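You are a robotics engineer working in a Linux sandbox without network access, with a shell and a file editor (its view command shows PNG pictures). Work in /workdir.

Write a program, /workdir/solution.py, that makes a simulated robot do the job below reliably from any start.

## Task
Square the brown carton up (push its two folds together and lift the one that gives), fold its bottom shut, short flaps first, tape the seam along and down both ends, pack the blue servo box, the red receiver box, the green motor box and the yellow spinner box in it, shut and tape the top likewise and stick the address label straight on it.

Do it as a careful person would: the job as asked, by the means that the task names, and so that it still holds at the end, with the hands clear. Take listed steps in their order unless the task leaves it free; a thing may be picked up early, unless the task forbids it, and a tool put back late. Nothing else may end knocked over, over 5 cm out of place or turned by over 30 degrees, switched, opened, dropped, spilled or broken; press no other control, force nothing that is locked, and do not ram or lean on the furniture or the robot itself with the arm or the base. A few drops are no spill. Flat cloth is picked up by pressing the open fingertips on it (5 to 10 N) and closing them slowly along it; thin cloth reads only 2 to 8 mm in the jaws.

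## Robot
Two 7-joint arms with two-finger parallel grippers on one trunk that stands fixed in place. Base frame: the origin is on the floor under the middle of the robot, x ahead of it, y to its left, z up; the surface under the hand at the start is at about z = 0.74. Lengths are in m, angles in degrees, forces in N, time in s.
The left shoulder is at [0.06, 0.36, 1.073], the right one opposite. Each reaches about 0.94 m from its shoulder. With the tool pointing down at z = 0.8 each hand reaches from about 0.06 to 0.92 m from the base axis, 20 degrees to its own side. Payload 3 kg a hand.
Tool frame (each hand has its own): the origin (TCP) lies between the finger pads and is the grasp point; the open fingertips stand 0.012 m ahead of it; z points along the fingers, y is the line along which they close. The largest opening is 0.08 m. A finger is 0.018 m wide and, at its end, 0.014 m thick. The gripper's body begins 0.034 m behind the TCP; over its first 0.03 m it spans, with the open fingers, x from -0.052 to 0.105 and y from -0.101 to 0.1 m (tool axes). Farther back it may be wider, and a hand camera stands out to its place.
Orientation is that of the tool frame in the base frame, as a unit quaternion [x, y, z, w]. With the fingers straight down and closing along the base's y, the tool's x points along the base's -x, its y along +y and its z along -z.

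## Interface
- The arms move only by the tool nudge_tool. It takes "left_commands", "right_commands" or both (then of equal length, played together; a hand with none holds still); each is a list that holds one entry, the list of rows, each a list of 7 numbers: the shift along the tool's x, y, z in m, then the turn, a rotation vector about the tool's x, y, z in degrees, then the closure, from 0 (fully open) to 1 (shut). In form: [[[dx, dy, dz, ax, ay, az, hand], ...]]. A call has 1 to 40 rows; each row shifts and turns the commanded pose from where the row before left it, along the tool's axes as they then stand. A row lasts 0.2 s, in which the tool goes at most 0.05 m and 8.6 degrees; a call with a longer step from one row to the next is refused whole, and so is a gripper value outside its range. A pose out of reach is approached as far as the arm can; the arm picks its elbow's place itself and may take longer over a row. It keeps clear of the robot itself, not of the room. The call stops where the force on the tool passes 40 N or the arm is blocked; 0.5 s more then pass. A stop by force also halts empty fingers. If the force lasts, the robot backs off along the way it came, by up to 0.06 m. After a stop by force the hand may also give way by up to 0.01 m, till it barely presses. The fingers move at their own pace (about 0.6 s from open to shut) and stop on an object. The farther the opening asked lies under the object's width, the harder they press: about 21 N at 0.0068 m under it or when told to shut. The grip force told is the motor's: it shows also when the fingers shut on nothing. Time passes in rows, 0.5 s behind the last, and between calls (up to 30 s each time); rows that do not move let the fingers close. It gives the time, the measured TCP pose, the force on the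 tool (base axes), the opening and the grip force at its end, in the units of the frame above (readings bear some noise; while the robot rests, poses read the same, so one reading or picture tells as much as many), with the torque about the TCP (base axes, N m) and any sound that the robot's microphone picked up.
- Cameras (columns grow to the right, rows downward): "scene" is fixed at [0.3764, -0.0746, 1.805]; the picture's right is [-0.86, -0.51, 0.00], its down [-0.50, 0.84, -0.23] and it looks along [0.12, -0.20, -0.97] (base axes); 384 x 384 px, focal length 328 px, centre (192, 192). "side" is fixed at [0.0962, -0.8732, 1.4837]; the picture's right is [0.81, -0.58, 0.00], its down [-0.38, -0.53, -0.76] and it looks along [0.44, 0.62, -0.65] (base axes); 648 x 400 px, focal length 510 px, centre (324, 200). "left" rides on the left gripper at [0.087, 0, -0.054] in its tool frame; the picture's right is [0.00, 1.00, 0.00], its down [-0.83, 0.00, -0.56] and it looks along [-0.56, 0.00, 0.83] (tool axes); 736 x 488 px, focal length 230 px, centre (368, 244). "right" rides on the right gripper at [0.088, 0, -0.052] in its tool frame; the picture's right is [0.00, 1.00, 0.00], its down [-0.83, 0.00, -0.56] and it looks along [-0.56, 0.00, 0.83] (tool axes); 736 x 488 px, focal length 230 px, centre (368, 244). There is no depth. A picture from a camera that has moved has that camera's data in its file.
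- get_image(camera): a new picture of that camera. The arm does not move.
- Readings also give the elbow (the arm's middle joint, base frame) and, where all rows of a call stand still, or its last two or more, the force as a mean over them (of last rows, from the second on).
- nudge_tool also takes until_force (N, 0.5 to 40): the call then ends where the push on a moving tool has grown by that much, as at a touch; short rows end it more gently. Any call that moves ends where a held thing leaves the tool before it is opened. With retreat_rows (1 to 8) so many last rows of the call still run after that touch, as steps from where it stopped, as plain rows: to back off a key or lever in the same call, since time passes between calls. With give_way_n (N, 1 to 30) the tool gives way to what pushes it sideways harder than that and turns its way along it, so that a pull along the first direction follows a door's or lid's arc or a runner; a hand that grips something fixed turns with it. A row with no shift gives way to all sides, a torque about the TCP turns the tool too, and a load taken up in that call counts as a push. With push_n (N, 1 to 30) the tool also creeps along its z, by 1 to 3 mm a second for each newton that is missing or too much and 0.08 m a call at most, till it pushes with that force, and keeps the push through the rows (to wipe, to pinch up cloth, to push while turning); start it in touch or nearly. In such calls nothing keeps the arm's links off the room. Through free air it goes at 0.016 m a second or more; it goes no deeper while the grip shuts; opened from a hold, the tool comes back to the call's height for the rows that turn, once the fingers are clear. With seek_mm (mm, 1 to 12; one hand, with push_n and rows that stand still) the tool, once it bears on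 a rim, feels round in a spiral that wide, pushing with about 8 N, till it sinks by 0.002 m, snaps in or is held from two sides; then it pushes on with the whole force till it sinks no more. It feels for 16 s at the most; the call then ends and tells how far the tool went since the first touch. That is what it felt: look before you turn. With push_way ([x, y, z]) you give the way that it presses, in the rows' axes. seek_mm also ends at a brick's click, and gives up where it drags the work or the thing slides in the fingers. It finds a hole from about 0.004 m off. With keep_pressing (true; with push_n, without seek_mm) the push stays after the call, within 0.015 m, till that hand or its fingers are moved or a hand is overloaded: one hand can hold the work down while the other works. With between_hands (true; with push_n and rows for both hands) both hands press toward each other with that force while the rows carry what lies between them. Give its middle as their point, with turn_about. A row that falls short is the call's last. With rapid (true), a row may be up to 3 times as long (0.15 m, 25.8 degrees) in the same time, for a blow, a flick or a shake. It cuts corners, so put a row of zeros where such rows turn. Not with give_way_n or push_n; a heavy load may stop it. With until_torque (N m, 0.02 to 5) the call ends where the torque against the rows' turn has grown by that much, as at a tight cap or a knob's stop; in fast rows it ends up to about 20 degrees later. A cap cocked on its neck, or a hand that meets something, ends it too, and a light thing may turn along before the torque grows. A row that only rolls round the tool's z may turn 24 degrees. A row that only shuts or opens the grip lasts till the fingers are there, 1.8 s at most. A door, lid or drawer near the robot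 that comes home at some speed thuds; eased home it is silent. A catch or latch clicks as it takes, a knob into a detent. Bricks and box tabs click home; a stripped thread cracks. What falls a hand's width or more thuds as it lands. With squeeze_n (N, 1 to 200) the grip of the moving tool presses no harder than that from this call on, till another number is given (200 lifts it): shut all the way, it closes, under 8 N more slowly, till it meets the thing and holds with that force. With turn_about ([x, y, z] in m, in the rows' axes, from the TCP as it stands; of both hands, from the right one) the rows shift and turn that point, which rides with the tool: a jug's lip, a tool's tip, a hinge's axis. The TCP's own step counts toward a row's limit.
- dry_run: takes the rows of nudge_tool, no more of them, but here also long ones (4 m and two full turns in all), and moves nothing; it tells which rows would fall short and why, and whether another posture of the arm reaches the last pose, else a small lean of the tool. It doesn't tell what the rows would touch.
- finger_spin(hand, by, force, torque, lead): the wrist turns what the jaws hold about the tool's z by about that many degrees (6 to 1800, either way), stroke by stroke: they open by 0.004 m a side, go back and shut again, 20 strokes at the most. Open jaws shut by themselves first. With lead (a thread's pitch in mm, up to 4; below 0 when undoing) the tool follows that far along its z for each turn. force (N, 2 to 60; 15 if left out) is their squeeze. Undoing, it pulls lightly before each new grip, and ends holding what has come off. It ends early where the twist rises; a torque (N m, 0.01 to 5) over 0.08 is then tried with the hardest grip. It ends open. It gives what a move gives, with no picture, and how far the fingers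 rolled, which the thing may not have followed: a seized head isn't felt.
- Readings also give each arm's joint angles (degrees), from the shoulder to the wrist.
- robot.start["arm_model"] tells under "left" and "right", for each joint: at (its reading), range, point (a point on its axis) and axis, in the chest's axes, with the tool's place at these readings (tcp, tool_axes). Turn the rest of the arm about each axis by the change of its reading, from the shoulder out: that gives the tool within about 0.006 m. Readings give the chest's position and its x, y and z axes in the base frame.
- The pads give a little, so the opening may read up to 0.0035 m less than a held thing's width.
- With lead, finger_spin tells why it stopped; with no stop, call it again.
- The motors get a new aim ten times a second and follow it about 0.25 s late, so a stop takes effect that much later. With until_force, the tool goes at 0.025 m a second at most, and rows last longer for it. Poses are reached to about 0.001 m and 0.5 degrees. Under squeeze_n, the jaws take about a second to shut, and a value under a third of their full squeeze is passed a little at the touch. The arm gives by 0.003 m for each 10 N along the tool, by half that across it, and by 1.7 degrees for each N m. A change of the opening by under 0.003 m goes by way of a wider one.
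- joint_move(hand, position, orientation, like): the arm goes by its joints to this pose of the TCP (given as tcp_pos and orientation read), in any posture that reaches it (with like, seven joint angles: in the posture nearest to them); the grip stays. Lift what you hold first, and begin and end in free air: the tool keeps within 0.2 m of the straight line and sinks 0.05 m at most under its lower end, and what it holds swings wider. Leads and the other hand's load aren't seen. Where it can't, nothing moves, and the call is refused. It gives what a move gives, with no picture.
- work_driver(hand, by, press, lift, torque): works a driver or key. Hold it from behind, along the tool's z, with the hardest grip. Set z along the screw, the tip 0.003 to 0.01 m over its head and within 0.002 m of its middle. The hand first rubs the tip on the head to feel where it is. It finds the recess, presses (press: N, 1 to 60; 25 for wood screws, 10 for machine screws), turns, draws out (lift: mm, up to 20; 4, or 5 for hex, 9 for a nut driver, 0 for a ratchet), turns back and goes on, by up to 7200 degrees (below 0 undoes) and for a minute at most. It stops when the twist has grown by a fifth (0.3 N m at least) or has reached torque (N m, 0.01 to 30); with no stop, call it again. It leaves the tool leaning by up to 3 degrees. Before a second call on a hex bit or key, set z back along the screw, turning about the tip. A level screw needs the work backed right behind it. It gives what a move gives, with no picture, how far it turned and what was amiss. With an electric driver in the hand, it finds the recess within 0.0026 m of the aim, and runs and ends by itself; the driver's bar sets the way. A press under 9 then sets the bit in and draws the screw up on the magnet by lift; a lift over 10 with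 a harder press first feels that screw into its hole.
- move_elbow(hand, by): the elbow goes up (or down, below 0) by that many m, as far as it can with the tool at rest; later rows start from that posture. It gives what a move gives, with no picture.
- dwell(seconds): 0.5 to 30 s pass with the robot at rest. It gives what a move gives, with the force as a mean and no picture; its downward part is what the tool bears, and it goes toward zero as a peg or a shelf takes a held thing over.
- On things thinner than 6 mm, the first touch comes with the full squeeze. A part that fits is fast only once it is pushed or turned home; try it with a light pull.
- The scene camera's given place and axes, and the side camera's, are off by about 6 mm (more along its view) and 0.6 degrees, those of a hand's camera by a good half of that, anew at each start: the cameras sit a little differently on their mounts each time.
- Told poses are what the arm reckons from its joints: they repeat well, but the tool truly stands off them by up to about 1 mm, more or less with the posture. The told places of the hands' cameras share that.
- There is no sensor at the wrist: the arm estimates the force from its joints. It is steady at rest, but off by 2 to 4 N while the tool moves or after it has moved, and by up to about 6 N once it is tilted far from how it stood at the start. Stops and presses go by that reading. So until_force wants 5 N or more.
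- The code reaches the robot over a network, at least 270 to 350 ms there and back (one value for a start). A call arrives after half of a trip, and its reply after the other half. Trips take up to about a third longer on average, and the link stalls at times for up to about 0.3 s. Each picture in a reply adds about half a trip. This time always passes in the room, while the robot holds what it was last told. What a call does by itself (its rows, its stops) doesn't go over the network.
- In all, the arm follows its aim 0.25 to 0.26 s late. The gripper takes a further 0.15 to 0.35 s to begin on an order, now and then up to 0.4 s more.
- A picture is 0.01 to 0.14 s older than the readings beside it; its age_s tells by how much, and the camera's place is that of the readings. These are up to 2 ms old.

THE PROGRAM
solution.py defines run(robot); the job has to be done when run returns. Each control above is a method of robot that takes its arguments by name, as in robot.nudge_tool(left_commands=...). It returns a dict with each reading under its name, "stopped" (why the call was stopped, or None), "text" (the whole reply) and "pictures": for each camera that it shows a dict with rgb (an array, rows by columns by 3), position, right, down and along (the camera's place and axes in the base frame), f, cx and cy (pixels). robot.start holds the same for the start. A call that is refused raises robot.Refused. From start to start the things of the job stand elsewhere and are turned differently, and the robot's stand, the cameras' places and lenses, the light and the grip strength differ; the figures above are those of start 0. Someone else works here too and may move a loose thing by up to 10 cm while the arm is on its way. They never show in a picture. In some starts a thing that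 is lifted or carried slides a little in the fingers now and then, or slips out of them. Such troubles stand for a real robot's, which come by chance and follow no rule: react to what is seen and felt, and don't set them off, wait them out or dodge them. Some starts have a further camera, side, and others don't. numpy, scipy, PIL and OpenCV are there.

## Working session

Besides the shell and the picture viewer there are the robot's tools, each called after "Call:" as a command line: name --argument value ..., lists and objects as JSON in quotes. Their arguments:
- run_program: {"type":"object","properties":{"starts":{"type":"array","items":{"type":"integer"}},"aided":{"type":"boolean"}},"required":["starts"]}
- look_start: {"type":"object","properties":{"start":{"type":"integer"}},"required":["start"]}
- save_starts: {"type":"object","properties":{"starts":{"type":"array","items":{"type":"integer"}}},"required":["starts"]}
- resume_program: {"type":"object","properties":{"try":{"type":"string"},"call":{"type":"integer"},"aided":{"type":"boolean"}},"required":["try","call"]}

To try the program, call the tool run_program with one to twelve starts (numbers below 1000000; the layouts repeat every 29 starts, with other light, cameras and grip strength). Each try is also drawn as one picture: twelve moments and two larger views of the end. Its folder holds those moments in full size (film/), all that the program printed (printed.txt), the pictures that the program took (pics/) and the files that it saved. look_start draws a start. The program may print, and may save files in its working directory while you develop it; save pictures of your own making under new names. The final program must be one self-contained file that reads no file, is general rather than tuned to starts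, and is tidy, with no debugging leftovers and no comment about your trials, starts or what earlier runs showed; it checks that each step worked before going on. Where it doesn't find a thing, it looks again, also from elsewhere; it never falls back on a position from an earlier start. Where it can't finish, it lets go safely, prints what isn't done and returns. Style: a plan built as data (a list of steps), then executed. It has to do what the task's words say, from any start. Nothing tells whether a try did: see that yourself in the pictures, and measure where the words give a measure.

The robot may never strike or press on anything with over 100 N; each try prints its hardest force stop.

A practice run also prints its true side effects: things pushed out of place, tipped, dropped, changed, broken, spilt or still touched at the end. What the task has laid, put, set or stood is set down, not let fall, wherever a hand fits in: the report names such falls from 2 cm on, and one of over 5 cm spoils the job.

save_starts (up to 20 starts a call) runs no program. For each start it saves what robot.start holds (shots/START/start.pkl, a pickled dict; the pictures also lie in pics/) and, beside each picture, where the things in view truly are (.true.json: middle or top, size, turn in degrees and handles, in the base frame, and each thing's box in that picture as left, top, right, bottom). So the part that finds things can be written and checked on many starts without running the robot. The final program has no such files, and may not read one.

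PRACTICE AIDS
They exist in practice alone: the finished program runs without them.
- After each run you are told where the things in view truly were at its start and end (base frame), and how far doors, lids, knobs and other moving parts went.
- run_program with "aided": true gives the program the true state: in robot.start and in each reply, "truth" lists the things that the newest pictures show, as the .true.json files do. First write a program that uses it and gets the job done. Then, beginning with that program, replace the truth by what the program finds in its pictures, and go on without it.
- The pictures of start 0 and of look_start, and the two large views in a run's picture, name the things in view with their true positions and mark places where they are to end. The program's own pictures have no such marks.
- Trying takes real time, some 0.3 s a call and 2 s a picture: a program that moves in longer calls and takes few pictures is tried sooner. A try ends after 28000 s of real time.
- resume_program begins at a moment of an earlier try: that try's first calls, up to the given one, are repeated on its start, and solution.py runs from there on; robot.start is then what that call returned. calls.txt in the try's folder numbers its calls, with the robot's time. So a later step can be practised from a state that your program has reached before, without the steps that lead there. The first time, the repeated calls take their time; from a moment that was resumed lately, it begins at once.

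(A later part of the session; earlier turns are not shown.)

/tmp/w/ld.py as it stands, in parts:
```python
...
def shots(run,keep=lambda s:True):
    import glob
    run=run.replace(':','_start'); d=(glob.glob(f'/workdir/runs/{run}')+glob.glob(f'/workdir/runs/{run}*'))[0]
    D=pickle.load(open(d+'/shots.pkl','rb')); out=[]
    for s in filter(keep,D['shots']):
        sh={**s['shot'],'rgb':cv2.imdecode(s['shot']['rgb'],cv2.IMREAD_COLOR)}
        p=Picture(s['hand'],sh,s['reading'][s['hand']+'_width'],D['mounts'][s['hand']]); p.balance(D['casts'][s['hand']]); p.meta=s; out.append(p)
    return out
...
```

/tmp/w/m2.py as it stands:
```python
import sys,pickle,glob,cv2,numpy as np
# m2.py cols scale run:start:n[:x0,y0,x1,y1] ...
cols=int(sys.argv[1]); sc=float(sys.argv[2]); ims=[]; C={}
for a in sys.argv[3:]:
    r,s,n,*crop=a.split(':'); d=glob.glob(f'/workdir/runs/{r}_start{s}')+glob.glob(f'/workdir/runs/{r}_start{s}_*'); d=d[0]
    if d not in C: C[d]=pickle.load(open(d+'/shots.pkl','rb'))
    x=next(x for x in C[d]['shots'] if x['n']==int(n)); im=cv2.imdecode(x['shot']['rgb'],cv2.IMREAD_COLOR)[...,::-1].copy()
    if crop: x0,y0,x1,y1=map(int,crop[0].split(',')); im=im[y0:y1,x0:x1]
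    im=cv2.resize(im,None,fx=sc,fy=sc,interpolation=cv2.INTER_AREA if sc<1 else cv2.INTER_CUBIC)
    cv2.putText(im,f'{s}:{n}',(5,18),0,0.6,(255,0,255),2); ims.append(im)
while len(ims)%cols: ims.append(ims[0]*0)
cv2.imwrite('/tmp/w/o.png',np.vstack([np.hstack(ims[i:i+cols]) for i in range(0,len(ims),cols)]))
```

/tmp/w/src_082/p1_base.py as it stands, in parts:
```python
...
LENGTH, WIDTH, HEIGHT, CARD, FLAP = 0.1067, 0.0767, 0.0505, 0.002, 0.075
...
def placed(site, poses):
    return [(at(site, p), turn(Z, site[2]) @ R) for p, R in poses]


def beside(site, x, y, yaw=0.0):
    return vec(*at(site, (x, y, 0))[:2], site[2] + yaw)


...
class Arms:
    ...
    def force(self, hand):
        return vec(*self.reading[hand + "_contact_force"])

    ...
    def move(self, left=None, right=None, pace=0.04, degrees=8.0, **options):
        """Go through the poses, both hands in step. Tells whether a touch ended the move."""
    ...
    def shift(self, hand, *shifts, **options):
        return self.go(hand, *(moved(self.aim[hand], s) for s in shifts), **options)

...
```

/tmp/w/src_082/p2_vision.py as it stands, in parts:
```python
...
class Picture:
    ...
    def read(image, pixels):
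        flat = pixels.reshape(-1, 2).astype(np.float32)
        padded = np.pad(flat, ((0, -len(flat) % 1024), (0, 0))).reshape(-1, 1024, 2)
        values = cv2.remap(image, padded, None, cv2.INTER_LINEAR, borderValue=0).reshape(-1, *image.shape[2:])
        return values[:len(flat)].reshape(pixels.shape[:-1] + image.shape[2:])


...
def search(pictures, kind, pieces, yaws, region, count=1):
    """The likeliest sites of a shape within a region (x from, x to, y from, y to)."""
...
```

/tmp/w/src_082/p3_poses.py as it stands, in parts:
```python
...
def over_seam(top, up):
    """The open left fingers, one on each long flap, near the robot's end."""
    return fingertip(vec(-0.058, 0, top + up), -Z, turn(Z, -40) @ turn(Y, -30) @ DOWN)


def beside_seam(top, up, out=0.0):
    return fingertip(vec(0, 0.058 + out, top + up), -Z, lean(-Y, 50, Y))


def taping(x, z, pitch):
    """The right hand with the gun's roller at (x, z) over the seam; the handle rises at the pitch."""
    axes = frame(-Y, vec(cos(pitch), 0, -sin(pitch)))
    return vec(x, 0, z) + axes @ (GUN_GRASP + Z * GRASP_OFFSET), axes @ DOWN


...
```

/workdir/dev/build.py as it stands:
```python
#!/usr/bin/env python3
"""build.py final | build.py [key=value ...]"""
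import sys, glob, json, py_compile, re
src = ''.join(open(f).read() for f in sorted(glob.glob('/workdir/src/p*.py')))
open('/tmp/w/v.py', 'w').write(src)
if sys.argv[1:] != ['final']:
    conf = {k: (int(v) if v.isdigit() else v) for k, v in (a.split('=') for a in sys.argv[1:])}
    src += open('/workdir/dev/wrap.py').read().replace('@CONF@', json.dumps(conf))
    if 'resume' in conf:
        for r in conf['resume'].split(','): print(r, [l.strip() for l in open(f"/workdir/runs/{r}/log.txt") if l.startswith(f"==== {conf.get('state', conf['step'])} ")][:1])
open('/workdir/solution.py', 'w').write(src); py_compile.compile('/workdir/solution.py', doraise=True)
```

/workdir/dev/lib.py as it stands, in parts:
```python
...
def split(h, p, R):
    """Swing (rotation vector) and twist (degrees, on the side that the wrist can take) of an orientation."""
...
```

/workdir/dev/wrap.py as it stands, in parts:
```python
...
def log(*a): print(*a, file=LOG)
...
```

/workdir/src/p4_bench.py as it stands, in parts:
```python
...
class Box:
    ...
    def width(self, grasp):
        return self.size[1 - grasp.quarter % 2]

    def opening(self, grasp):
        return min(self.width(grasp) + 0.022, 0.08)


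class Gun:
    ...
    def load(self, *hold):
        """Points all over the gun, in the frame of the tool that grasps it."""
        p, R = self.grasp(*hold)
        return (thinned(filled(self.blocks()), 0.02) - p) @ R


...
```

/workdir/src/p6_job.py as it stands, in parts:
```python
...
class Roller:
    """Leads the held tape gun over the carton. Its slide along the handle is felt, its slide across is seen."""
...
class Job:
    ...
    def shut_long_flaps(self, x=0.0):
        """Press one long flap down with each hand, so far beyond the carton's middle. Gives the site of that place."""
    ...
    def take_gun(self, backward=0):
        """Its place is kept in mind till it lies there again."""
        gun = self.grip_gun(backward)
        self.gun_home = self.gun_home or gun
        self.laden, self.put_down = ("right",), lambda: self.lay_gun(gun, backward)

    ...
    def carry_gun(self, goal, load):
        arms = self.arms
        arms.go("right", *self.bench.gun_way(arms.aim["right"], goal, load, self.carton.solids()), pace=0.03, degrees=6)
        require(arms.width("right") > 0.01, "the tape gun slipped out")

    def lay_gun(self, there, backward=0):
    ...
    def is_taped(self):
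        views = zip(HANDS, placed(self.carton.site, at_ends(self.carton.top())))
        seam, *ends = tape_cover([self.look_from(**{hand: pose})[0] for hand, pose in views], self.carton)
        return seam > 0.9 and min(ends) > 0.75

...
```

View /tmp/w/o.png

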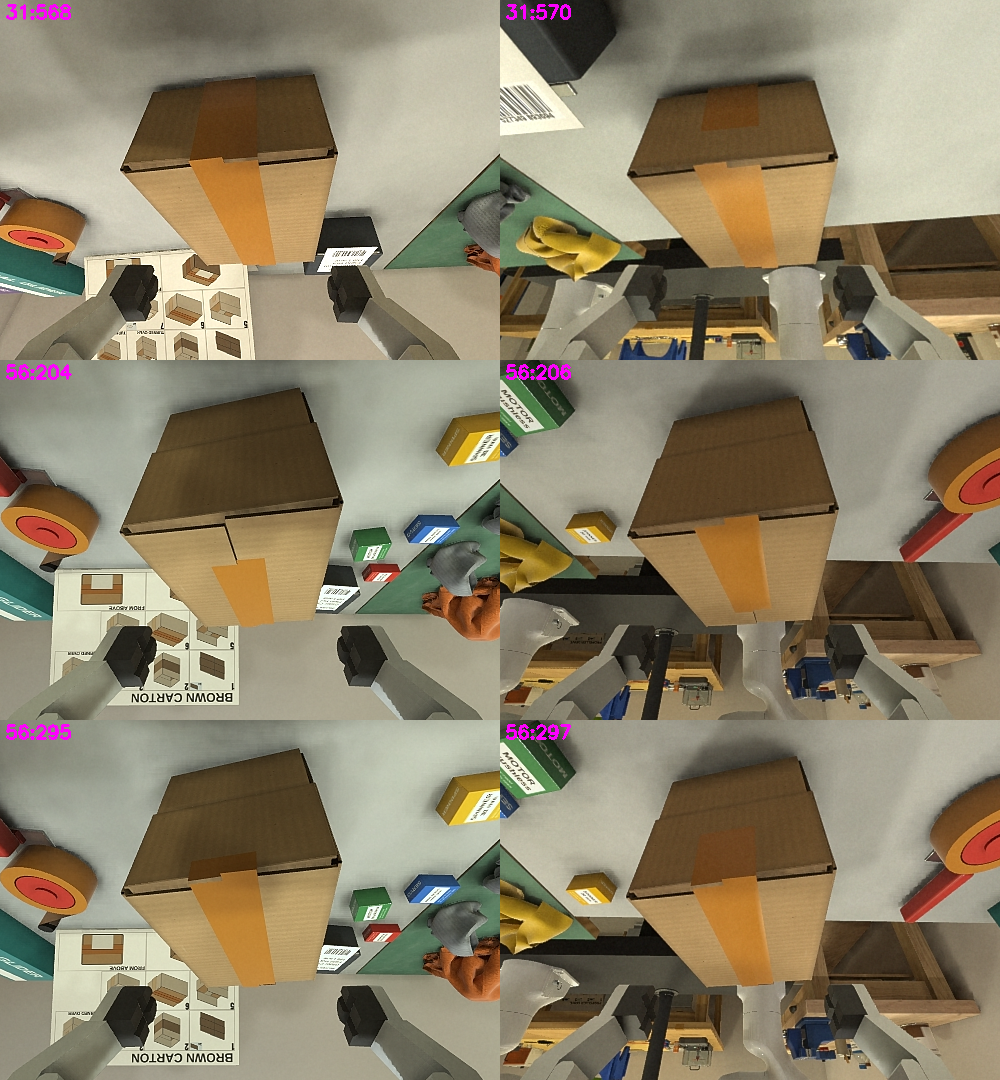

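```bash
cd /tmp/w; f(){ awk -F'[][]' -v a=$2 -v b=$3 '/^\[/{p=($2>=a && $2<=b)} p' /workdir/runs/$1/log.txt | sed 's/ q[-0-9,]* / /g; s/ q[-0-9,]*$//; s/nudge //; s/get_i /img /' | grep -E "tape:|SLIDE|take_gun|grip_gun|TAPE|SEE|FIT" | sed -E 's/ (Bw|Lw|Rw|Fw|[BLRF][tb])=[-0-9]+//g' | cut -c1-${4:-150}; }; f 074_start31 505 570; 
```

```text
   FIT card 542,-307 -0.8 q0.59 d -1,2 0.2
[510] tape:1869 t1218 |L 609,-271,866 F-0,3,1 w0.0 ## 
[511] tape:1871 t1221 |L 480,-304,867 F2,-1,1 w24.3 ## 
[512] tape:1872 t1223 |L 480,-305,859 F2,-1,8 w24.1 ## 
[513] tape:1873 t1224 |R 606,-347,884 F2,1,-2 w0.0
[514] grip_gun:1782 t1229 |R 449,-620,1100 F1,-0,-0 w0.0
[515] joint grip_gun:1782 t1230 |L 480,-305,859 F2,-0,7 w24.1 |R 450,-620,1100 F1,-0,1 w0.0
[516] grip_gun:1785 t1234 |R 540,-706,937 F-0,-0,1 w56.3
   FIT gun 727,-734 1.1 q0.74 d -0,1 -0.0
   FIT gun 726,-735 0.9 q0.57 d -1,-1 -0.2
[521] grip_gun:1788 t1242 |R 538,-705,777 F0,0,-0 w22.1 ## gun[585,-687,769 y1 t0] 
   SLIDE red 0.0,0.5 0.2 q0.97
[525] img tape:1878 ## gun[758,-311,1017 y176 t91] 
   SLIDE red -0.1,-0.7 1.1 q0.96
[526] tape:1878 t1256 |R 769,-319,951 F4,3,-6 w22.1 ## gun[768,-310,902 y179 t90] 
[527] img tape:1878 ## gun[768,-310,901 y179 t90] 
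   SLIDE red -0.1,-0.8 0.7 q0.97
[528] tape:1878 t1260 |R 753,-318,968 F8,4,-7 w22.9 <heard: rip> ## blu[545,-272,757 y-91 t0] gre[541,-338,787 y0 t0] red[543,-343,755 y180 t0] gun[75
   SLIDE red 0.6,-0.8 1.1 q0.96
[530] tape:1878 t1262 |R 752,-318,1002 F8,2,-6 w22.9 ## gun[755,-310,952 y179 t90] 
   SLIDE red 0.7,-0.5 1.3 q0.96
[532] tape:1878 t1270 |R 692,-318,1041 F5,3,1 w22.1 <heard: snap, rip> ## gun[704,-310,992 y-178 t90] 
   SLIDE red -0.0,-0.1 1.2 q0.97
[534] tape:1878 t1272 |R 679,-318,1043 F5,4,2 w22.1 ## gun[694,-310,994 y-180 t90] 
   SLIDE red -0.0,-0.1 1.3 q0.99
[536] tape:1878 t1275 |R 646,-318,1046 F4,4,1 w22.1 <heard: rip, rip> ## gun[664,-310,998 y-27 t90] 
   SLIDE red -0.0,0.0 1.3 q1.00
[538] tape:1878 t1278 |R 599,-316,1047 F7,3,3 w22.1 <heard: rip> ## gun[620,-309,1001 y-4 t90] 
[539] tape:1879 t1280 |L 481,-224,924 F2,-0,-0 w24.0 <heard: rip> ## gun[620,-309,1001 y-3 t90] 
[540] tape:1881 t1283 |L 543,-241,868 F-0,2,-2 w0.0 ## gun[620,-309,1001 y-4 t90] 
[541] tape:1882 t1284 |L 544,-242,859 F-0,2,9 w0.0 ## red[543,-344,755 y180 t0] gun[620,-308,1001 y-5 t90] 
   SLIDE red -0.0,-0.6 1.0 q1.00
[543] tape:1883 t1286 |R 551,-314,1048 F6,4,1 w22.1 <heard: rip> ## gun[574,-307,1003 y-2 t90] 
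   SLIDE red -0.0,-0.5 0.8 q1.00
[545] tape:1883 t1289 |R 498,-313,1048 F4,4,4 w22.1 <heard: rip> ## gun[524,-305,1004 y1 t90] 
   SLIDE red -0.0,-0.9 0.8 q1.00
[547] tape:1883 t1294 |R 374,-312,1037 F4,4,-6 w22.1 <heard: rip, rip> ## gun[411,-304,1003 y-1 t90] 
[548] img tape:1883 ## gun[411,-304,1004 y-1 t90] 
   SLIDE red -0.1,-0.4 1.2 q1.00
[549] tape:1883 t1300 |R 302,-311,992 F3,4,-6 w22.1 ## gun[350,-304,974 y-1 t90] 
[550] tape:1883 t1305 |R 258,-310,937 F0,4,-6 w22.1 ## gun[309,-303,936 y-1 t90] 
[551] img tape:1883 ## gun[310,-303,936 y-1 t90] 
   SLIDE red 0.0,-0.1 1.5 q0.97
[552] tape:1883 t1307 |R 260,-310,925 F-0,3,-6 w22.1 <heard: rip> ## blu[546,-273,757 y-91 t0] C[548,-230,792 y0 t90] gre[542,-339,787 y0 t0] red[544,
   SLIDE red 0.3,0.5 1.6 q0.96
[554] tape:1883 t1309 |R 260,-310,897 F0,3,-5 w22.1 <heard: rip> ## gun[311,-303,896 y-2 t90] 
   SLIDE red 0.4,0.6 1.3 q0.97
[556] tape:1883 t1317 |R 290,-312,970 F4,4,-6 w22.1 ## red[544,-344,756 y180 t0] gun[332,-305,939 y-2 t90] 
   SLIDE red 0.2,-0.0 1.4 q0.97
[558] tape:1883 t1320 |R 302,-312,1078 F3,2,-7 w22.1 <heard: snap> ## gun[339,-305,1043 y-3 t90] 
[559] tape:1884 t1323 |L 546,-92,1008 F1,-0,-3 w0.0 ## blu[545,-270,757 y-90 t0] C[546,-228,792 y0 t90] gre[541,-336,787 y0 t0] red[543,-342,755 y-180
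   SEE 543,-306 y-0.9 a85,85,85,88 sk-3 q0.68 err -0.2,-0.8 y-0.9 true 90,90,90,90
   TAPE [1. 1. 0.]
```

```bash
cd /tmp/w; cat > tp2.py <<'E'
import sys,re,glob
# compact tape passes: per stretch force (x,z) and sounds
for d in sorted(sum((glob.glob(f'/workdir/runs/{a}*') for a in sys.argv[1:]),[])):
    out=[];cur=None;grip=''
    for l in open(d+'/log.txt'):
        if l.startswith('===='): step=l.split()[1]
        m=re.match(r'\[(\d+)\] nudge tape:\d+ t\d+ \|R ([-\d,]+) F([-\d]+),([-\d]+),([-\d]+) w([\d.]+)',l)
        if 'grip_gun' in l and 'nudge' in l: cur=[]
        if m and cur is not None:
            h=re.search(r'<heard: ([^>]*)>',l); s=''.join({'rip':'r','snap':'S'}.get(w.strip(),'?') for w in h[1].split(',')) if h else ''
            cur.append(f"{m[3]},{m[5]}{s}"+('*' if float(m[6])>22.5 else '')+('!' if 'STOP' in l else '')); n=m[1]
        if 'TAPE' in l and cur: print(d[-11:],step,n,' '.join(f'{c:7}' for c in cur),l.split('TAPE')[1].strip()); cur=None
E
python3 tp2.py 074 | sed 's/_start/:/' | tr -s ' ' | cut -c1-190
```

```text
074:30 8 303 -4,-7 1,-9r 2,-8r -2,-8 -0,0r -0,0r -2,3r -0,2r -1,2r -1,-1rrr -4,-8r -6,-8* -6,-7r* -8,-6r* -2,-8 -2,-8S [1. 1. 1.]
074:30 19 571 -3,-8 3,-9r* 2,-10r* -3,-7 -2,-0r -2,2r -2,0r -1,0r -2,-0r -2,-7rr -3,-8 -6,-8r -7,-8 -6,-8r -2,-9 -3,-9S [1. 1. 1.]
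074:31 8 281 4,-5 8,-6r 8,-6 4,1r 5,2 5,3r 5,6r 4,2r 5,4rr 4,-1rr 1,-5r -1,-6* -1,-5r* -1,-5r* 4,-6* 4,-6S* [1. 1. 1.]
074:31 19 558 4,-6 8,-7r* 8,-6* 5,1Sr 5,2 4,1rr 7,3r 6,1r 4,4r 4,-6rr 3,-6 0,-6 -0,-6r 0,-5r 4,-6 3,-7S [1. 1. 0.]
074:31 19 649 5,-6 9,-6r* 7,-6* 6,4Sr 6,-0r 5,4r 5,2r 5,4r 4,2r 4,-7rr 4,-6 -0,-5r 1,-6 -0,-5r 4,-7 5,-7S [1. 1. 0.]
074:31 19 740 4,-6 8,-8r* 9,-6* 5,1Sr 5,3r 5,4r 4,2r 5,3r 4,2r 3,-5rr 4,-6 0,-5r 0,-6 1,-6r 4,-5 4,-6S [1. 1. 0.]
074:31 19 831 4,-6 8,-6r* 8,-7* 4,0Sr 4,3r 5,2r 5,1r 4,4r 6,4r 4,-6rr 5,-6 0,-4 0,-6r 1,-5r 4,-6 3,-7S [1. 1. 0.]
074:40 8 188 3,0 8,-1r 8,0r 3,6r 3,10 3,9r 4,7r 4,10r 4,8r 4,3rrr -1,-2r -5,1 -1,0r -2,0r 1,-1 4,-1S [1. 1. 1.]
074:40 19 399 2,1 8,-2r 7,-1r 4,8r 1,6 4,12r 4,9r 6,10rr 3,9r 0,7rr -0,-1r -5,1 -3,-1r -4,0r 1,-0 2,0S [1. 1. 1.]
074:55 8 214 -1,-5 5,-6r 4,-6 3,5r 2,4 1,2r 3,5r 2,2r 2,2rr 3,6rr -1,-3r* -7,-4r* -4,-4* -4,-2r* 1,-7* -1,-4S* [1. 1. 0.9]
074:55 19 446 1,-6 5,-6r* 5,-5r* 3,7r 3,1 3,2rr 3,5r 2,1r 2,2r -0,-4rr -1,-4 -2,-4 -4,-4r* 3,-0* 1,-6* -0,-6S* [1. 1. 1.]
074:56 8 194 -1,-0 3,-2 3,-2 0,1 2,9r 0,10r 2,7r 1,8rr 1,8r 2,9r -15,19 -8,-0* -4,2* -6,2* 0,-1S* -0,-3* [0.76 0. 0. ]
074:56 8 285 1,1 3,-1r* 4,-2r* 2,6r 2,9 2,9r 2,9r 3,10r 1,9rr -2,4rr -1,0r -8,0 -2,1 -3,2 1,0 -0,-1S [1. 0.5 1. ]
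074:56 8 376 -0,2 6,-2r* 2,-2r* 1,6rr 2,12 2,10r 2,13r 2,7r 1,14rr -0,1rr -1,-0 -6,0r -5,2 -4,2r 0,1 -1,-2S [1. 1. 1.]
074:56 19 662 -1,-1 4,-3r* 3,-3r* 1,4r 1,8r 1,8r 2,8r 1,8r 1,7r -1,1rr -1,1 -6,-1r -6,1r -6,1r 0,-1 1,-2S [1. 1. 1.]
```

```bash
cd /tmp/w; grep -E "^\[2(4[4-9]|5[0-9])\]" /workdir/runs/074_start31/log.txt | sed 's/ q[-0-9,]* / /g' | cut -c1-120; python3 - <<'E'
import pickle
S=pickle.load(open('/workdir/runs/074_start31/shots.pkl','rb'))['shots']
print([(s['n'],s['hand'][0],s['who'][:9]) for s in S if 240<s['n']<262 or 522<s['n']<540])
E
```

```text
[244] nudge grip_gun:1788 t606 |R 537,-704,777 F-1,1,1 w22.1 q-12,38,-23,116,28,31,-56
[246] nudge carry_gun:1812 t612 |R 655,-511,970 F2,1,-5 w22.1 ## gun[696,-514,941 y-32 t54] 
[247] nudge carry_gun:1812 t617 |R 772,-317,1140 F4,2,-6 w22.1 ## gun[780,-299,1094 y137 t101] 
[249] nudge tape:1878 t621 |R 790,-316,1026 F4,2,-5 w22.1 ## gun[789,-306,977 y177 t91] 
[250] get_i tape:1878 ## gun[789,-306,976 y177 t91] 
[251] nudge tape:1878 t624 |R 774,-316,1041 F8,3,-6 w22.3 <heard: rip> ## gun[775,-306,992 y176 t91] 
[253] nudge tape:1878 t626 |R 774,-316,1076 F8,4,-6 w22.5 ## gun[775,-306,1027 y176 t91] 
[255] nudge tape:1878 t634 |R 712,-316,1115 F4,3,1 w22.1 <heard: rip> ## gun[725,-306,1067 y167 t91] 
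[257] nudge tape:1878 t636 |R 700,-317,1116 F5,4,2 w22.1 ## gun[714,-307,1068 y163 t91] 
[258] get_i tape:1878 ## gun[714,-307,1068 y164 t91] 
[259] nudge tape:1878 t638 |R 667,-318,1119 F5,4,3 w22.1 <heard: rip> ## Bt=0 gun[685,-308,1073 y39 t91] 
[(242, 'r', 'home_in:1'), (245, 'r', 'tape:1876'), (248, 'r', 'tape:1878'), (250, 'r', 'tape:1878'), (252, 'r', 'tape:1878'), (254, 'r', 'tape:1878'), (256, 'r', 'tape:1878'), (258, 'r', 'tape:1878'), (260, 'r', 'tape:1878'), (525, 'r', 'tape:1878'), (527, 'r', 'tape:1878'), (529, 'r', 'tape:1878'), (531, 'r', 'tape:1878'), (533, 'r', 'tape:1878'), (535, 'r', 'tape:1878'), (537, 'r', 'tape:1878')]
```

```bash
cd /tmp/w; c=218,60,518,360; python3 m2.py 4 1.0 074:31:250:$c 074:31:252:$c 074:31:254:$c 074:31:256:$c 074:31:527:$c 074:31:529:$c 074:31:531:$c 074:31:533:$c; ls /workdir/runs/074_start31/film | head -20
```

```text
00_0s.png
01_72s.png
02_112s.png
03_189s.png
04_305s.png
05_472s.png
06_658s.png
07_919s.png
08_1136s.png
09_1400s.png
10_1642s.png
11_2014s.png
```

View /tmp/w/o.png

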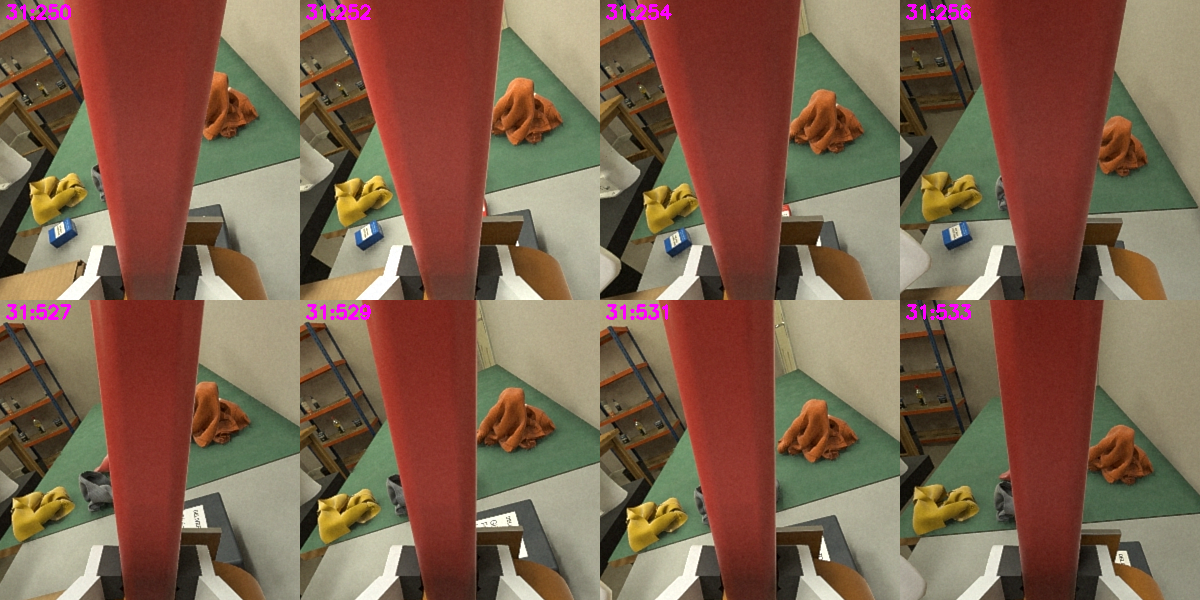

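```bash
cd /tmp/w; cat > gf.py <<'E'
import pickle,sys,glob,numpy as np
for d in sorted(sum((glob.glob(f'/workdir/runs/{a}*') for a in sys.argv[1:]),[])):
    S=[s for s in pickle.load(open(d+'/shots.pkl','rb'))['shots'] if s['who'].startswith('tape:')]
    i=0
    while i<len(S):
        j=i
        while j+1<len(S) and S[j+1]['n']-S[j]['n']<7: j+=1
        R=[s['reading'] for s in S[i:j+1]]
        if len(R)>6:
            f0,t0=np.array(R[2]['right_contact_force']),np.array(R[2]['right_ft_torque'])
            print(d[-2:],S[i]['n'],'grip',round(R[2]['right_grasp_force'],1),' | '.join(f"F{np.round(np.array(r['right_contact_force'])-f0,1)[[0,2]]} My{r['right_ft_torque'][1]-t0[1]:.2f} w{r['right_width']*1000:.1f} g{r['right_grasp_force']:.0f}" for r in R[3:5]))
        i=j+1
E
python3 gf.py 074; grep -n "def gun_shape" -A22 /workdir/src/p2*.py
```

```text
30 267 grip 28.4 F[ 4.4 -1.3] My-0.75 w22.0 g28 | F[ 5.1 -0.6] My-0.55 w22.0 g28
30 535 grip 28.1 F[ 5.9 -0.5] My-0.80 w22.7 g28 | F[ 4.7 -1.5] My-0.64 w22.7 g28
31 245 grip 20.8 F[ 3.8 -0.8] My-0.71 w22.3 g21 | F[ 4.4 -1. ] My-0.62 w22.5 g21
31 522 grip 21.3 F[ 3.7 -0.1] My-0.71 w22.9 g21 | F[3.8 0. ] My-0.54 w22.9 g21
31 613 grip 20.9 F[3.9 0.1] My-0.71 w23.1 g21 | F[ 2.6 -0.3] My-0.79 w23.1 g21
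31 704 grip 21.3 F[ 4.2 -1.6] My-0.61 w22.9 g21 | F[ 4.6 -0.5] My-0.49 w23.1 g22
31 795 grip 21.1 F[4.2 0.1] My-0.59 w22.9 g21 | F[ 3.8 -1.2] My-0.67 w23.1 g21
40 152 grip 33.0 F[ 5.1 -1.1] My-0.85 w21.9 g33 | F[4.6 0.4] My-0.63 w22.0 g33
40 363 grip 33.4 F[ 5.6 -3. ] My-0.87 w22.4 g33 | F[ 4.3 -2.3] My-0.82 w22.4 g33
55 178 grip 22.3 F[ 6.7 -0.7] My-0.56 w22.4 g22 | F[ 5.1 -1.4] My-0.51 w22.4 g23
55 410 grip 21.9 F[3.7 0. ] My-0.67 w23.1 g22 | F[3.9 1.4] My-0.45 w23.1 g22
56 158 grip 23.0 F[ 4.7 -1.5] My-0.51 w22.0 g23 | F[ 4.2 -1.5] My-0.62 w22.0 g23
56 249 grip 22.6 F[ 2.6 -1.6] My-0.58 w22.9 g23 | F[ 3.6 -2.8] My-0.41 w22.9 g24
56 340 grip 23.3 F[ 6.4 -3.7] My-0.57 w22.9 g23 | F[ 1.8 -3.3] My-0.54 w22.9 g23
56 626 grip 23.5 F[ 4.7 -2.1] My-0.72 w22.9 g23 | F[ 4.1 -2.2] My-0.67 w22.9 g23
232:def gun_shape(*lie):
233-    roll = np.vstack([ring(ROLL, z, 20) for z in (-0.023, 0.023)]) + GUN_ROLL
234-    return [lying(piece, *lie) for piece in (roll, block(*GUN_HANDLE))]
235-
236-
237-def feeder_shape():
238-    return [block(*FEEDER)]
239-
240-
241-def label_shape(z):
242-    x, y = LABEL[0] / 2 + 0.0007, LABEL[1] / 2 + 0.0007
243-    return [block((-x, -y, z), (x, y, z))[::2]]
244-
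245-
246-def standing(shape):
247-    """A model that takes a site, followed by the shape's own parameters."""
248-    return lambda values: [at(values[:3], piece) for piece in shape(*values[3:])]
249-
250-
251-def silhouette(picture, pieces):
252-    mask = np.zeros(picture.free.shape, np.uint8)
253-    for piece in pieces:
254-        cv2.fillConvexPoly(mask, cv2.convexHull(np.round(picture.project(piece) * 16).astype(np.int32)), 1, shift=4)
```

```bash
cd /tmp/w; cat /workdir/dev/exp.py; grep -E "^==== 19" /workdir/runs/074_start55/log.txt | head -1; cat > x3.py <<'E'
def heard(arms):
    return ''.join(l for l in arms.reading['text'].split('\n') if 'heard' in l).replace('heard: ', '')

def prepare(job):
    arms, top, site = job.arms, job.carton.top(), job.carton.site
    job.shut_long_flaps(0.065)
    arms.shift("left", Z * 0.009)
    arms.opening["left"] = 0.024
    arms.move(left=placed(site, [over_seam(top, 0.007)]), pace=0.012)
    arms.move(left=placed(site, [over_seam(top, -0.005)]), pace=0.004)
    arms.shift("right", Z * 0.03)
    job.carton.angles[:] = 90
    job.take_gun()
    roller = Roller(arms, job.eyes, job.carton)
    job.carry_gun(placed(site, [taping(LENGTH + 0.03, top + 0.045, 102)])[0], job.gun_home.load())
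    return roller

def trial(job, name, stations, pace=0.003, lane=0, **options):
    arms, top, site = job.arms, job.carton.top(), beside(job.carton.site, 0, lane)
    go = lambda st, pace, **o: arms.go("right", *placed(site, [taping(LENGTH + x, top + z, p) for x, z, p in st]), pace=pace, degrees=3.5, **o)
    go([(0.03, 0.045, 102), (0.021, 0, 108), (0.019, -0.054, stations[0][2])], 0.015, **options)
    rest, t0, out = arms.force("right"), arms.reading['right_ft_torque'][1], []
    for st in stations + [(-0.014, 0.008, 93), (-0.034, 0.008, 89), (-0.04, 0.03, 89), (-0.04, 0.05, 89), (-0.04, 0.07, 89), (-0.04, 0.1, 89)]:
        group = st if isinstance(st, list) else [st]
        go(group, pace if st in stations else 0.006)
        f = arms.force("right") - rest; st = group[-1]
        out.append(f"({st[0]*1000:.0f},{st[1]*1000:.0f},{st[2]}) F{f[0]:.1f},{f[2]:.1f} M{arms.reading['right_ft_torque'][1]-t0:.2f} w{arms.width('right')*1000:.1f} {heard(arms)}")
    log('TRIAL', name, 'grip', arms.reading['right_grasp_force'], '\n  T ' + '\n  T '.join(out))

CORNER = [(0.001, 0.004, 112), (0.001, 0.012, 112), (0.002, 0.019, 108), (-0.006, 0.019, 97), (-0.008, 0.011, 95)]
def experiment(job):
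    prepare(job)
    wall = lambda x, p: [(x, z, p) for z in (-0.038, -0.03, -0.021, -0.012, -0.003)]
    trial(job, 'control', wall(0.001, 112) + CORNER)
    trial(job, 'less', wall(0.006, 112) + CORNER)
    trial(job, 'p100', wall(0.001, 100) + [(0.001, 0.004, 100), (0.001, 0.012, 100), (0.002, 0.019, 100), (-0.006, 0.019, 97), (-0.008, 0.011, 95)])
    trial(job, 'p122', wall(0.001, 122) + [(0.001, 0.004, 122), (0.001, 0.012, 120), (0.002, 0.019, 112), (-0.006, 0.019, 97), (-0.008, 0.011, 95)])
    job.arms.move(left=placed(job.carton.site, [beside_seam(job.carton.top(), 0.15, 0.15)]), pace=0.02)
    job.lay_gun(job.gun_home)
    job.is_taped()
E
python3 /workdir/dev/exp.py 074_start31,074_start55 20 x3.py state=19
```

```text
#!/usr/bin/env python3
"""exp.py TRY STEP file [key=value ...] : dev build whose run() loads a state and calls experiment(job) of the file"""
import sys,subprocess
t,step,f=sys.argv[1:4]
subprocess.run(['/workdir/dev/build.py','attempts=1',f'resume={t}',f'step={step}']+sys.argv[4:])
s=open('/workdir/solution.py').read()+'\n'+open(f).read()+f'\nPLAN[{step}:]=[Step("experiment",experiment)]\n'
open('/workdir/solution.py','w').write(s)
==== 19 tape the top after call 360 cpu 39
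074_start31 ['==== 19 tape the top after call 505 cpu 63']
074_start55 ['==== 19 tape the top after call 360 cpu 39']
```

Call:
resume_program --try "074_start31" --call 505 --aided true

```text
start 31: the program ran to its end; ended at 1417 s after 97 calls; force stops 3, the hardest at 44 N; side effects: none; picture: runs/083_start31/film.png
truly, at the start (base frame, m): brown carton middle [0.495, -0.365, 0.742], turned -102.0 degrees; blue servo box middle [0.445, -0.037, 0.754], turned 117.0 degrees; brown carton inside top [0.451, -0.356, 0.818], turned -102.0 degrees; red receiver box middle [0.423, -0.156, 0.752], turned 101.0 degrees; green motor box middle [0.53, -0.148, 0.76], turned -72.0 degrees; yellow spinner box middle [0.638, -0.076, 0.758], turned -167.0 degrees; address label middle [0.737, -0.165, 0.815], turned -93.0 degrees; brown carton back bottom flap middle [0.378, -0.494, 0.751], turned to 0.0 degrees (shut 90.0, open 0.0); brown carton front bottom flap middle [0.408, -0.348, 0.742], turned to 0.0 degrees (shut 90.0, open 0.0); brown carton back wall middle [0.465, -0.512, 0.751], turned to 178.0 degrees (shut 90.0, open 0.0); brown carton left bottom flap middle [0.417, -0.319, 0.748], turned to 0.0 degrees (shut 90.0, open 0.0); brown carton left wall middle [0.501, -0.336, 0.748], turned to 2.0 degrees (shut 90.0, open 0.0); grey sock middle [0.705, 0.076, 0.771], its own corners (two of the hem, then the upper outer ends) [[0.659, 0.096, 0.743], [0.695, 0.056, 0.754], [0.713, 0.084, 0.741], [0.73, 0.131, 0.742]], the middle of its top edge [0.713, 0.089, 0.83], 22% lying open; brown carton back top flap middle [0.552, -0.53, 0.751], turned to 0.0 degrees (shut 90.0, open 0.0); brown carton front top flap middle [0.582, -0.383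, 0.742], turned to 0.0 degrees (shut 90.0, open 0.0); brown carton left top flap middle [0.584, -0.353, 0.748], turned to 0.0 degrees (shut 90.0, open 0.0)
truly, at the end (base frame, m): brown carton middle [0.58, -0.195, 0.792], turned -16.0 degrees; blue servo box middle [0.566, -0.235, 0.757], turned -107.0 degrees; brown carton inside top [0.558, -0.269, 0.748], turned -16.0 degrees; red receiver box middle [0.545, -0.303, 0.755], turned 164.0 degrees; green motor box middle [0.545, -0.298, 0.787], turned -16.0 degrees; yellow spinner box middle [0.563, -0.24, 0.789], turned -16.0 degrees; address label middle [0.737, -0.165, 0.815], turned -93.0 degrees; brown carton right top flap middle [0.622, -0.286, 0.84], turned to 88.3 degrees (shut 90.0, open 0.0); brown carton back top flap middle [0.538, -0.317, 0.872], turned to 41.8 degrees (shut 90.0, open 0.0); brown carton right wall middle [0.658, -0.298, 0.792], turned to 92.3 degrees (shut 90.0, open 0.0); brown carton front top flap middle [0.574, -0.215, 0.876], turned to 31.7 degrees (shut 90.0, open 0.0); brown carton back wall middle [0.531, -0.341, 0.792], turned to 87.7 degrees (shut 90.0, open 0.0); brown carton left top flap middle [0.489, -0.251, 0.84], turned to 88.7 degrees (shut 90.0, open 0.0); brown carton back bottom flap middle [0.542, -0.304, 0.742], turned to 90.0 degrees (shut 90.0, open 0.0); brown carton front bottom flap middle [0.569, -0.232, 0.742], turned to 90.0 degrees (shut 90.0, open 0.0); label feeder middle [0.763, -0.167, 0.777], turned -93.0 degrees
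truly, parts that move: brown carton back bottom flap turns from 90 (shut) to 0 (open) degrees: 0 at the start, 0 to 90.3 on the way, 90 at the end; brown carton front bottom flap turns from 90 (shut) to 0 (open) degrees: 0 at the start, -0.2 to 90.3 on the way, 90 at the end; brown carton back wall turns from 90 (shut) to 0 (open) degrees: 178 at the start, 45 to 178 on the way, 87.7 at the end; brown carton left bottom flap turns from 90 (shut) to 0 (open) degrees: 0 at the start, -0.2 to 150.5 on the way, 89.7 at the end; brown carton left wall turns from 90 (shut) to 0 (open) degrees: 2 at the start, 2 to 135 on the way, 92.3 at the end; brown carton back top flap turns from 90 (shut) to 0 (open) degrees: 0 at the start, -120.9 to 90.3 on the way, 41.8 at the end; brown carton front top flap turns from 90 (shut) to 0 (open) degrees: 0 at the start, -121.6 to 90.4 on the way, 31.7 at the end; brown carton left top flap turns from 90 (shut) to 0 (open) degrees: 0 at the start, -77.3 to 150.2 on the way, 88.7 at the end
The carton is packed, taped and labelled.
```

```bash
cd /workdir; grep -E "^TRIAL|^  T |TAPE" runs/083_start31/log.txt | cut -c1-90; grep -oE "^\[[0-9]+\].*C\[[^]]*\]" runs/083_start31/log.txt | sed -E 's/\].*C\[/] C[/' | tr '\n' ' ' | cut -c1-900
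```

```text
TRIAL control grip 21.4 
  T (1,-38,112) F5.4,-1.7 M-0.61 w22.9 
  T (1,-30,112) F3.6,-1.3 M-0.58 w22.9 
  T (1,-21,112) F2.7,-0.9 M-0.64 w22.9 
  T (1,-12,112) F2.2,-1.9 M-0.55 w23.1 
  T (1,-3,112) F2.2,-1.3 M-0.36 w23.1 
  T (1,4,112) F2.3,-0.3 M-0.28 w23.1 
  T (1,12,112) F0.6,0.4 M-0.09 w22.8 
  T (2,19,108) F0.3,-0.5 M0.02 w22.1 
  T (-6,19,97) F0.6,-0.3 M-0.10 w22.1 
  T (-8,11,95) F-0.3,4.2 M0.24 w22.1 
  T (-14,8,93) F1.3,10.5 M0.26 w22.1 
  T (-34,8,89) F0.6,10.9 M0.07 w22.1 
  T (-40,30,89) F-0.1,-0.9 M0.07 w22.1 
  T (-40,50,89) F-0.3,-1.7 M0.10 w22.1 
  T (-40,70,89) F-0.1,-0.6 M0.13 w22.1 
  T (-40,100,89) F-1.1,-1.5 M0.13 w22.1 
TRIAL less grip 21.2 
  T (6,-38,112) F1.9,-0.5 M-0.65 w22.5 
  T (6,-30,112) F2.0,-1.8 M-0.44 w22.5 
  T (6,-21,112) F2.3,-1.1 M-0.54 w22.5 
  T (6,-12,112) F1.6,-2.2 M-0.60 w22.5 
  T (6,-3,112) F2.9,-0.6 M-0.60 w22.5 
  T (1,4,112) F4.0,-1.8 M-0.65 w23.1 
  T (1,12,112) F0.6,-0.6 M-0.17 w22.8 
  T (2,19,108) F-0.5,-0.4 M-0.02 w22.1 
  T (-6,19,97) F-0.4,-1.1 M0.01 w22.1 
  T (-8,11,95) F-0.1,6.3 M0.32 w22.1 
  T (-14,8,93) F1.2,12.9 M0.36 w22.1 
  T (-34,8,89) F0.8,15.1 M0.18 w22.1 
  T (-40,30,89) F-0.4,-1.6 M0.11 w22.1 
  T (-40,50,89) F0.4,-0.4 M0.01 w22.1 
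  T (-40,70,89) F-1.4,-1.0 M0.11 w22.1 
  T (-40,100,89) F-0.2,-1.8 M0.08 w22.1 
TRIAL p100 grip 21.2 
  T (1,-38,100) F3.9,-0.9 M-0.81 w22.6 
  T (1,-30,100) F2.1,-1.8 M-0.73 w22.6 
  T (1,-21,100) F3.3,-0.6 M-0.69 w22.8 
  T (1,-12,100) F2.7,0.3 M-0.75 w22.8 
  T (1,-3,100) F3.8,-0.4 M-0.76 w22.8 
  T (1,4,100) F2.5,0.3 M-0.56 w22.8 
  T (1,12,100) F1.2,0.2 M-0.16 w22.6 
  T (2,19,100) F0.3,-1.5 M-0.19 w22.1 
  T (-6,19,97) F-0.8,-0.2 M0.04 w22.1 
  T (-8,11,95) F1.5,9.4 M0.22 w22.1 
  T (-14,8,93) F2.2,15.5 M0.36 w22.1 
  T (-34,8,89) F1.7,16.2 M0.10 w22.1 
  T (-40,30,89) F-0.5,0.2 M-0.03 w22.1 
  T (-40,50,89) F-0.1,0.0 M-0.04 w22.1 
  T (-40,70,89) F-0.8,-1.1 M-0.07 w22.1 
  T (-40,100,89) F0.0,0.2 M0.03 w22.1 
TRIAL p122 grip 21.0 
  T (1,-38,122) F4.2,3.0 M-0.51 w23.1 
  T (1,-30,122) F3.4,1.9 M-0.26 w23.2 
  T (1,-21,122) F3.0,1.4 M-0.40 w23.2 
  T (1,-12,122) F3.3,1.0 M-0.44 w23.2 
  T (1,-3,122) F3.3,2.0 M-0.54 w23.2 
  T (1,4,122) F3.0,2.4 M-0.35 w23.2 
  T (1,12,120) F2.3,1.3 M-0.23 w23.4 
  T (2,19,112) F0.1,1.3 M0.11 w22.1 
  T (-6,19,97) F0.9,2.4 M0.25 w22.1 
  T (-8,11,95) F2.5,17.7 M0.64 w22.1 
  T (-14,8,93) F2.8,21.2 M0.71 w22.5 
  T (-34,8,89) F2.8,22.4 M0.66 w22.6 
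  T (-40,30,89) F0.3,1.9 M0.26 w22.1 
  T (-40,50,89) F0.0,2.4 M0.27 w22.1 
  T (-40,70,89) F0.2,1.5 M0.39 w22.1 
  T (-40,100,89) F-0.7,2.2 M0.34 w22.1 
   TAPE [0.8 0.7 0. ]
[506] C[548,-230,792 y-1 t90] [534] C[548,-231,792 y-1 t90] [563] C[548,-231,792 y0 t90] [578] C[547,-231,792 y0 t90] [593] C[580,-195,792 y-16 t90] 
```

```bash
cd /workdir; python3 - <<'E'
import re
L=open('runs/083_start31/log.txt').read().split('\n')
calls=[];
for l in L:
    if re.match(r'\[\d+\] nudge .*\|R',l) :
        h=re.search(r'<heard: ([^>]*)>',l); calls.append((l.split()[0],h[1] if h else ''))
    if l.startswith('TRIAL'): print(l); mine=calls[-16:]; k=0; print('   before',calls[-17])
    if l.startswith('  T '): print('  ',l.split()[1],mine[k][1],end=';'); k+=1; (k==16) and print()
print(calls[-8:])
E
```

```text
TRIAL control grip 21.4 
   before ('[525]', '')
   (1,-38,112) ;   (1,-30,112) ;   (1,-21,112) ;   (1,-12,112) ;   (1,-3,112) ;   (1,4,112) ;   (1,12,112) ;   (2,19,108) ;   (-6,19,97) ;   (-8,11,95) ;   (-14,8,93) ;   (-34,8,89) ;   (-40,30,89) ;   (-40,50,89) ;   (-40,70,89) ;   (-40,100,89) ;
TRIAL less grip 21.2 
   before ('[542]', '')
   (6,-38,112) ;   (6,-30,112) ;   (6,-21,112) ;   (6,-12,112) ;   (6,-3,112) ;   (1,4,112) ;   (1,12,112) ;   (2,19,108) ;   (-6,19,97) ;   (-8,11,95) ;   (-14,8,93) ;   (-34,8,89) ;   (-40,30,89) ;   (-40,50,89) ;   (-40,70,89) ;   (-40,100,89) ;
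TRIAL p100 grip 21.2 
   before ('[559]', '')
   (1,-38,100) ;   (1,-30,100) ;   (1,-21,100) ;   (1,-12,100) ;   (1,-3,100) ;   (1,4,100) ;   (1,12,100) ;   (2,19,100) ;   (-6,19,97) ;   (-8,11,95) ;   (-14,8,93) ;   (-34,8,89) ;   (-40,30,89) ;   (-40,50,89) ;   (-40,70,89) ;   (-40,100,89) ;
TRIAL p122 grip 21.0 
   before ('[576]', '')
   (1,-38,122) ;   (1,-30,122) ;   (1,-21,122) ;   (1,-12,122) ;   (1,-3,122) ;   (1,4,122) ;   (1,12,120) ;   (2,19,112) ;   (-6,19,97) ;   (-8,11,95) ;   (-14,8,93) ;   (-34,8,89) ;   (-40,30,89) ;   (-40,50,89) ;   (-40,70,89) ;   (-40,100,89) ;
[('[592]', ''), ('[594]', ''), ('[595]', ''), ('[596]', ''), ('[597]', ''), ('[598]', ''), ('[599]', ''), ('[601]', '')]
```

```bash
cd /workdir; grep -c heard runs/083_start31/log.txt; grep -E "^\[(52[4-9]|53[0-9])\]" runs/083_start31/log.txt | cut -c1-170 | head -8; grep -n -i "heard" runs/083_start31/calls.txt | head; tail -5 runs/083_start31/calls.txt | cut -c1-200; cd /tmp/w;  python3 m2.py 2 1.0 083:31:600:118,40,618,400 083:31:602:118,40,618,400
```

```text
0
[524] nudge carry_gun:1834 t1252 |R 750,-320,1065 F4,3,-6 w22.1 q-12,41,-4,82,84,104,67 ## gun[758,-304,1019 y141 t99] 
[525] nudge  t1255 |R 768,-321,952 F4,3,-5 w22.1 q-12,56,-5,74,85,103,72 ## gun[768,-304,905 y155 t98] 
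[526] nudge  t1258 |R 752,-320,968 F10,3,-7 w22.9 q-12,51,-5,80,84,103,70 ## gun[755,-305,920 y152 t98] 
[527] nudge  t1259 |R 752,-320,976 F8,3,-6 w22.9 q-12,50,-5,80,84,103,70 ## gun[755,-305,928 y152 t98] 
[528] nudge  t1260 |R 752,-320,985 F7,3,-6 w22.9 q-12,49,-5,80,84,103,71 ## gun[755,-305,937 y152 t98] 
[529] nudge  t1262 |R 751,-320,994 F6,3,-7 w23.1 q-12,48,-5,81,84,103,71 ## gun[755,-305,946 y152 t98] 
[530] nudge  t1263 |R 752,-320,1003 F6,4,-6 w23.1 q-12,47,-4,81,84,103,72 ## gun[755,-305,955 y152 t98] yel[544,-278,789 y-1 t0] 
[531] nudge  t1265 |R 751,-320,1011 F7,4,-6 w23.1 q-12,46,-4,81,84,103,73 ## gun[755,-305,963 y152 t98] 
598 1402.3 s nudge_tool
599 1408.1 s nudge_tool
600 1408.4 s get_image
601 1416.2 s nudge_tool
602 1416.5 s get_image
```

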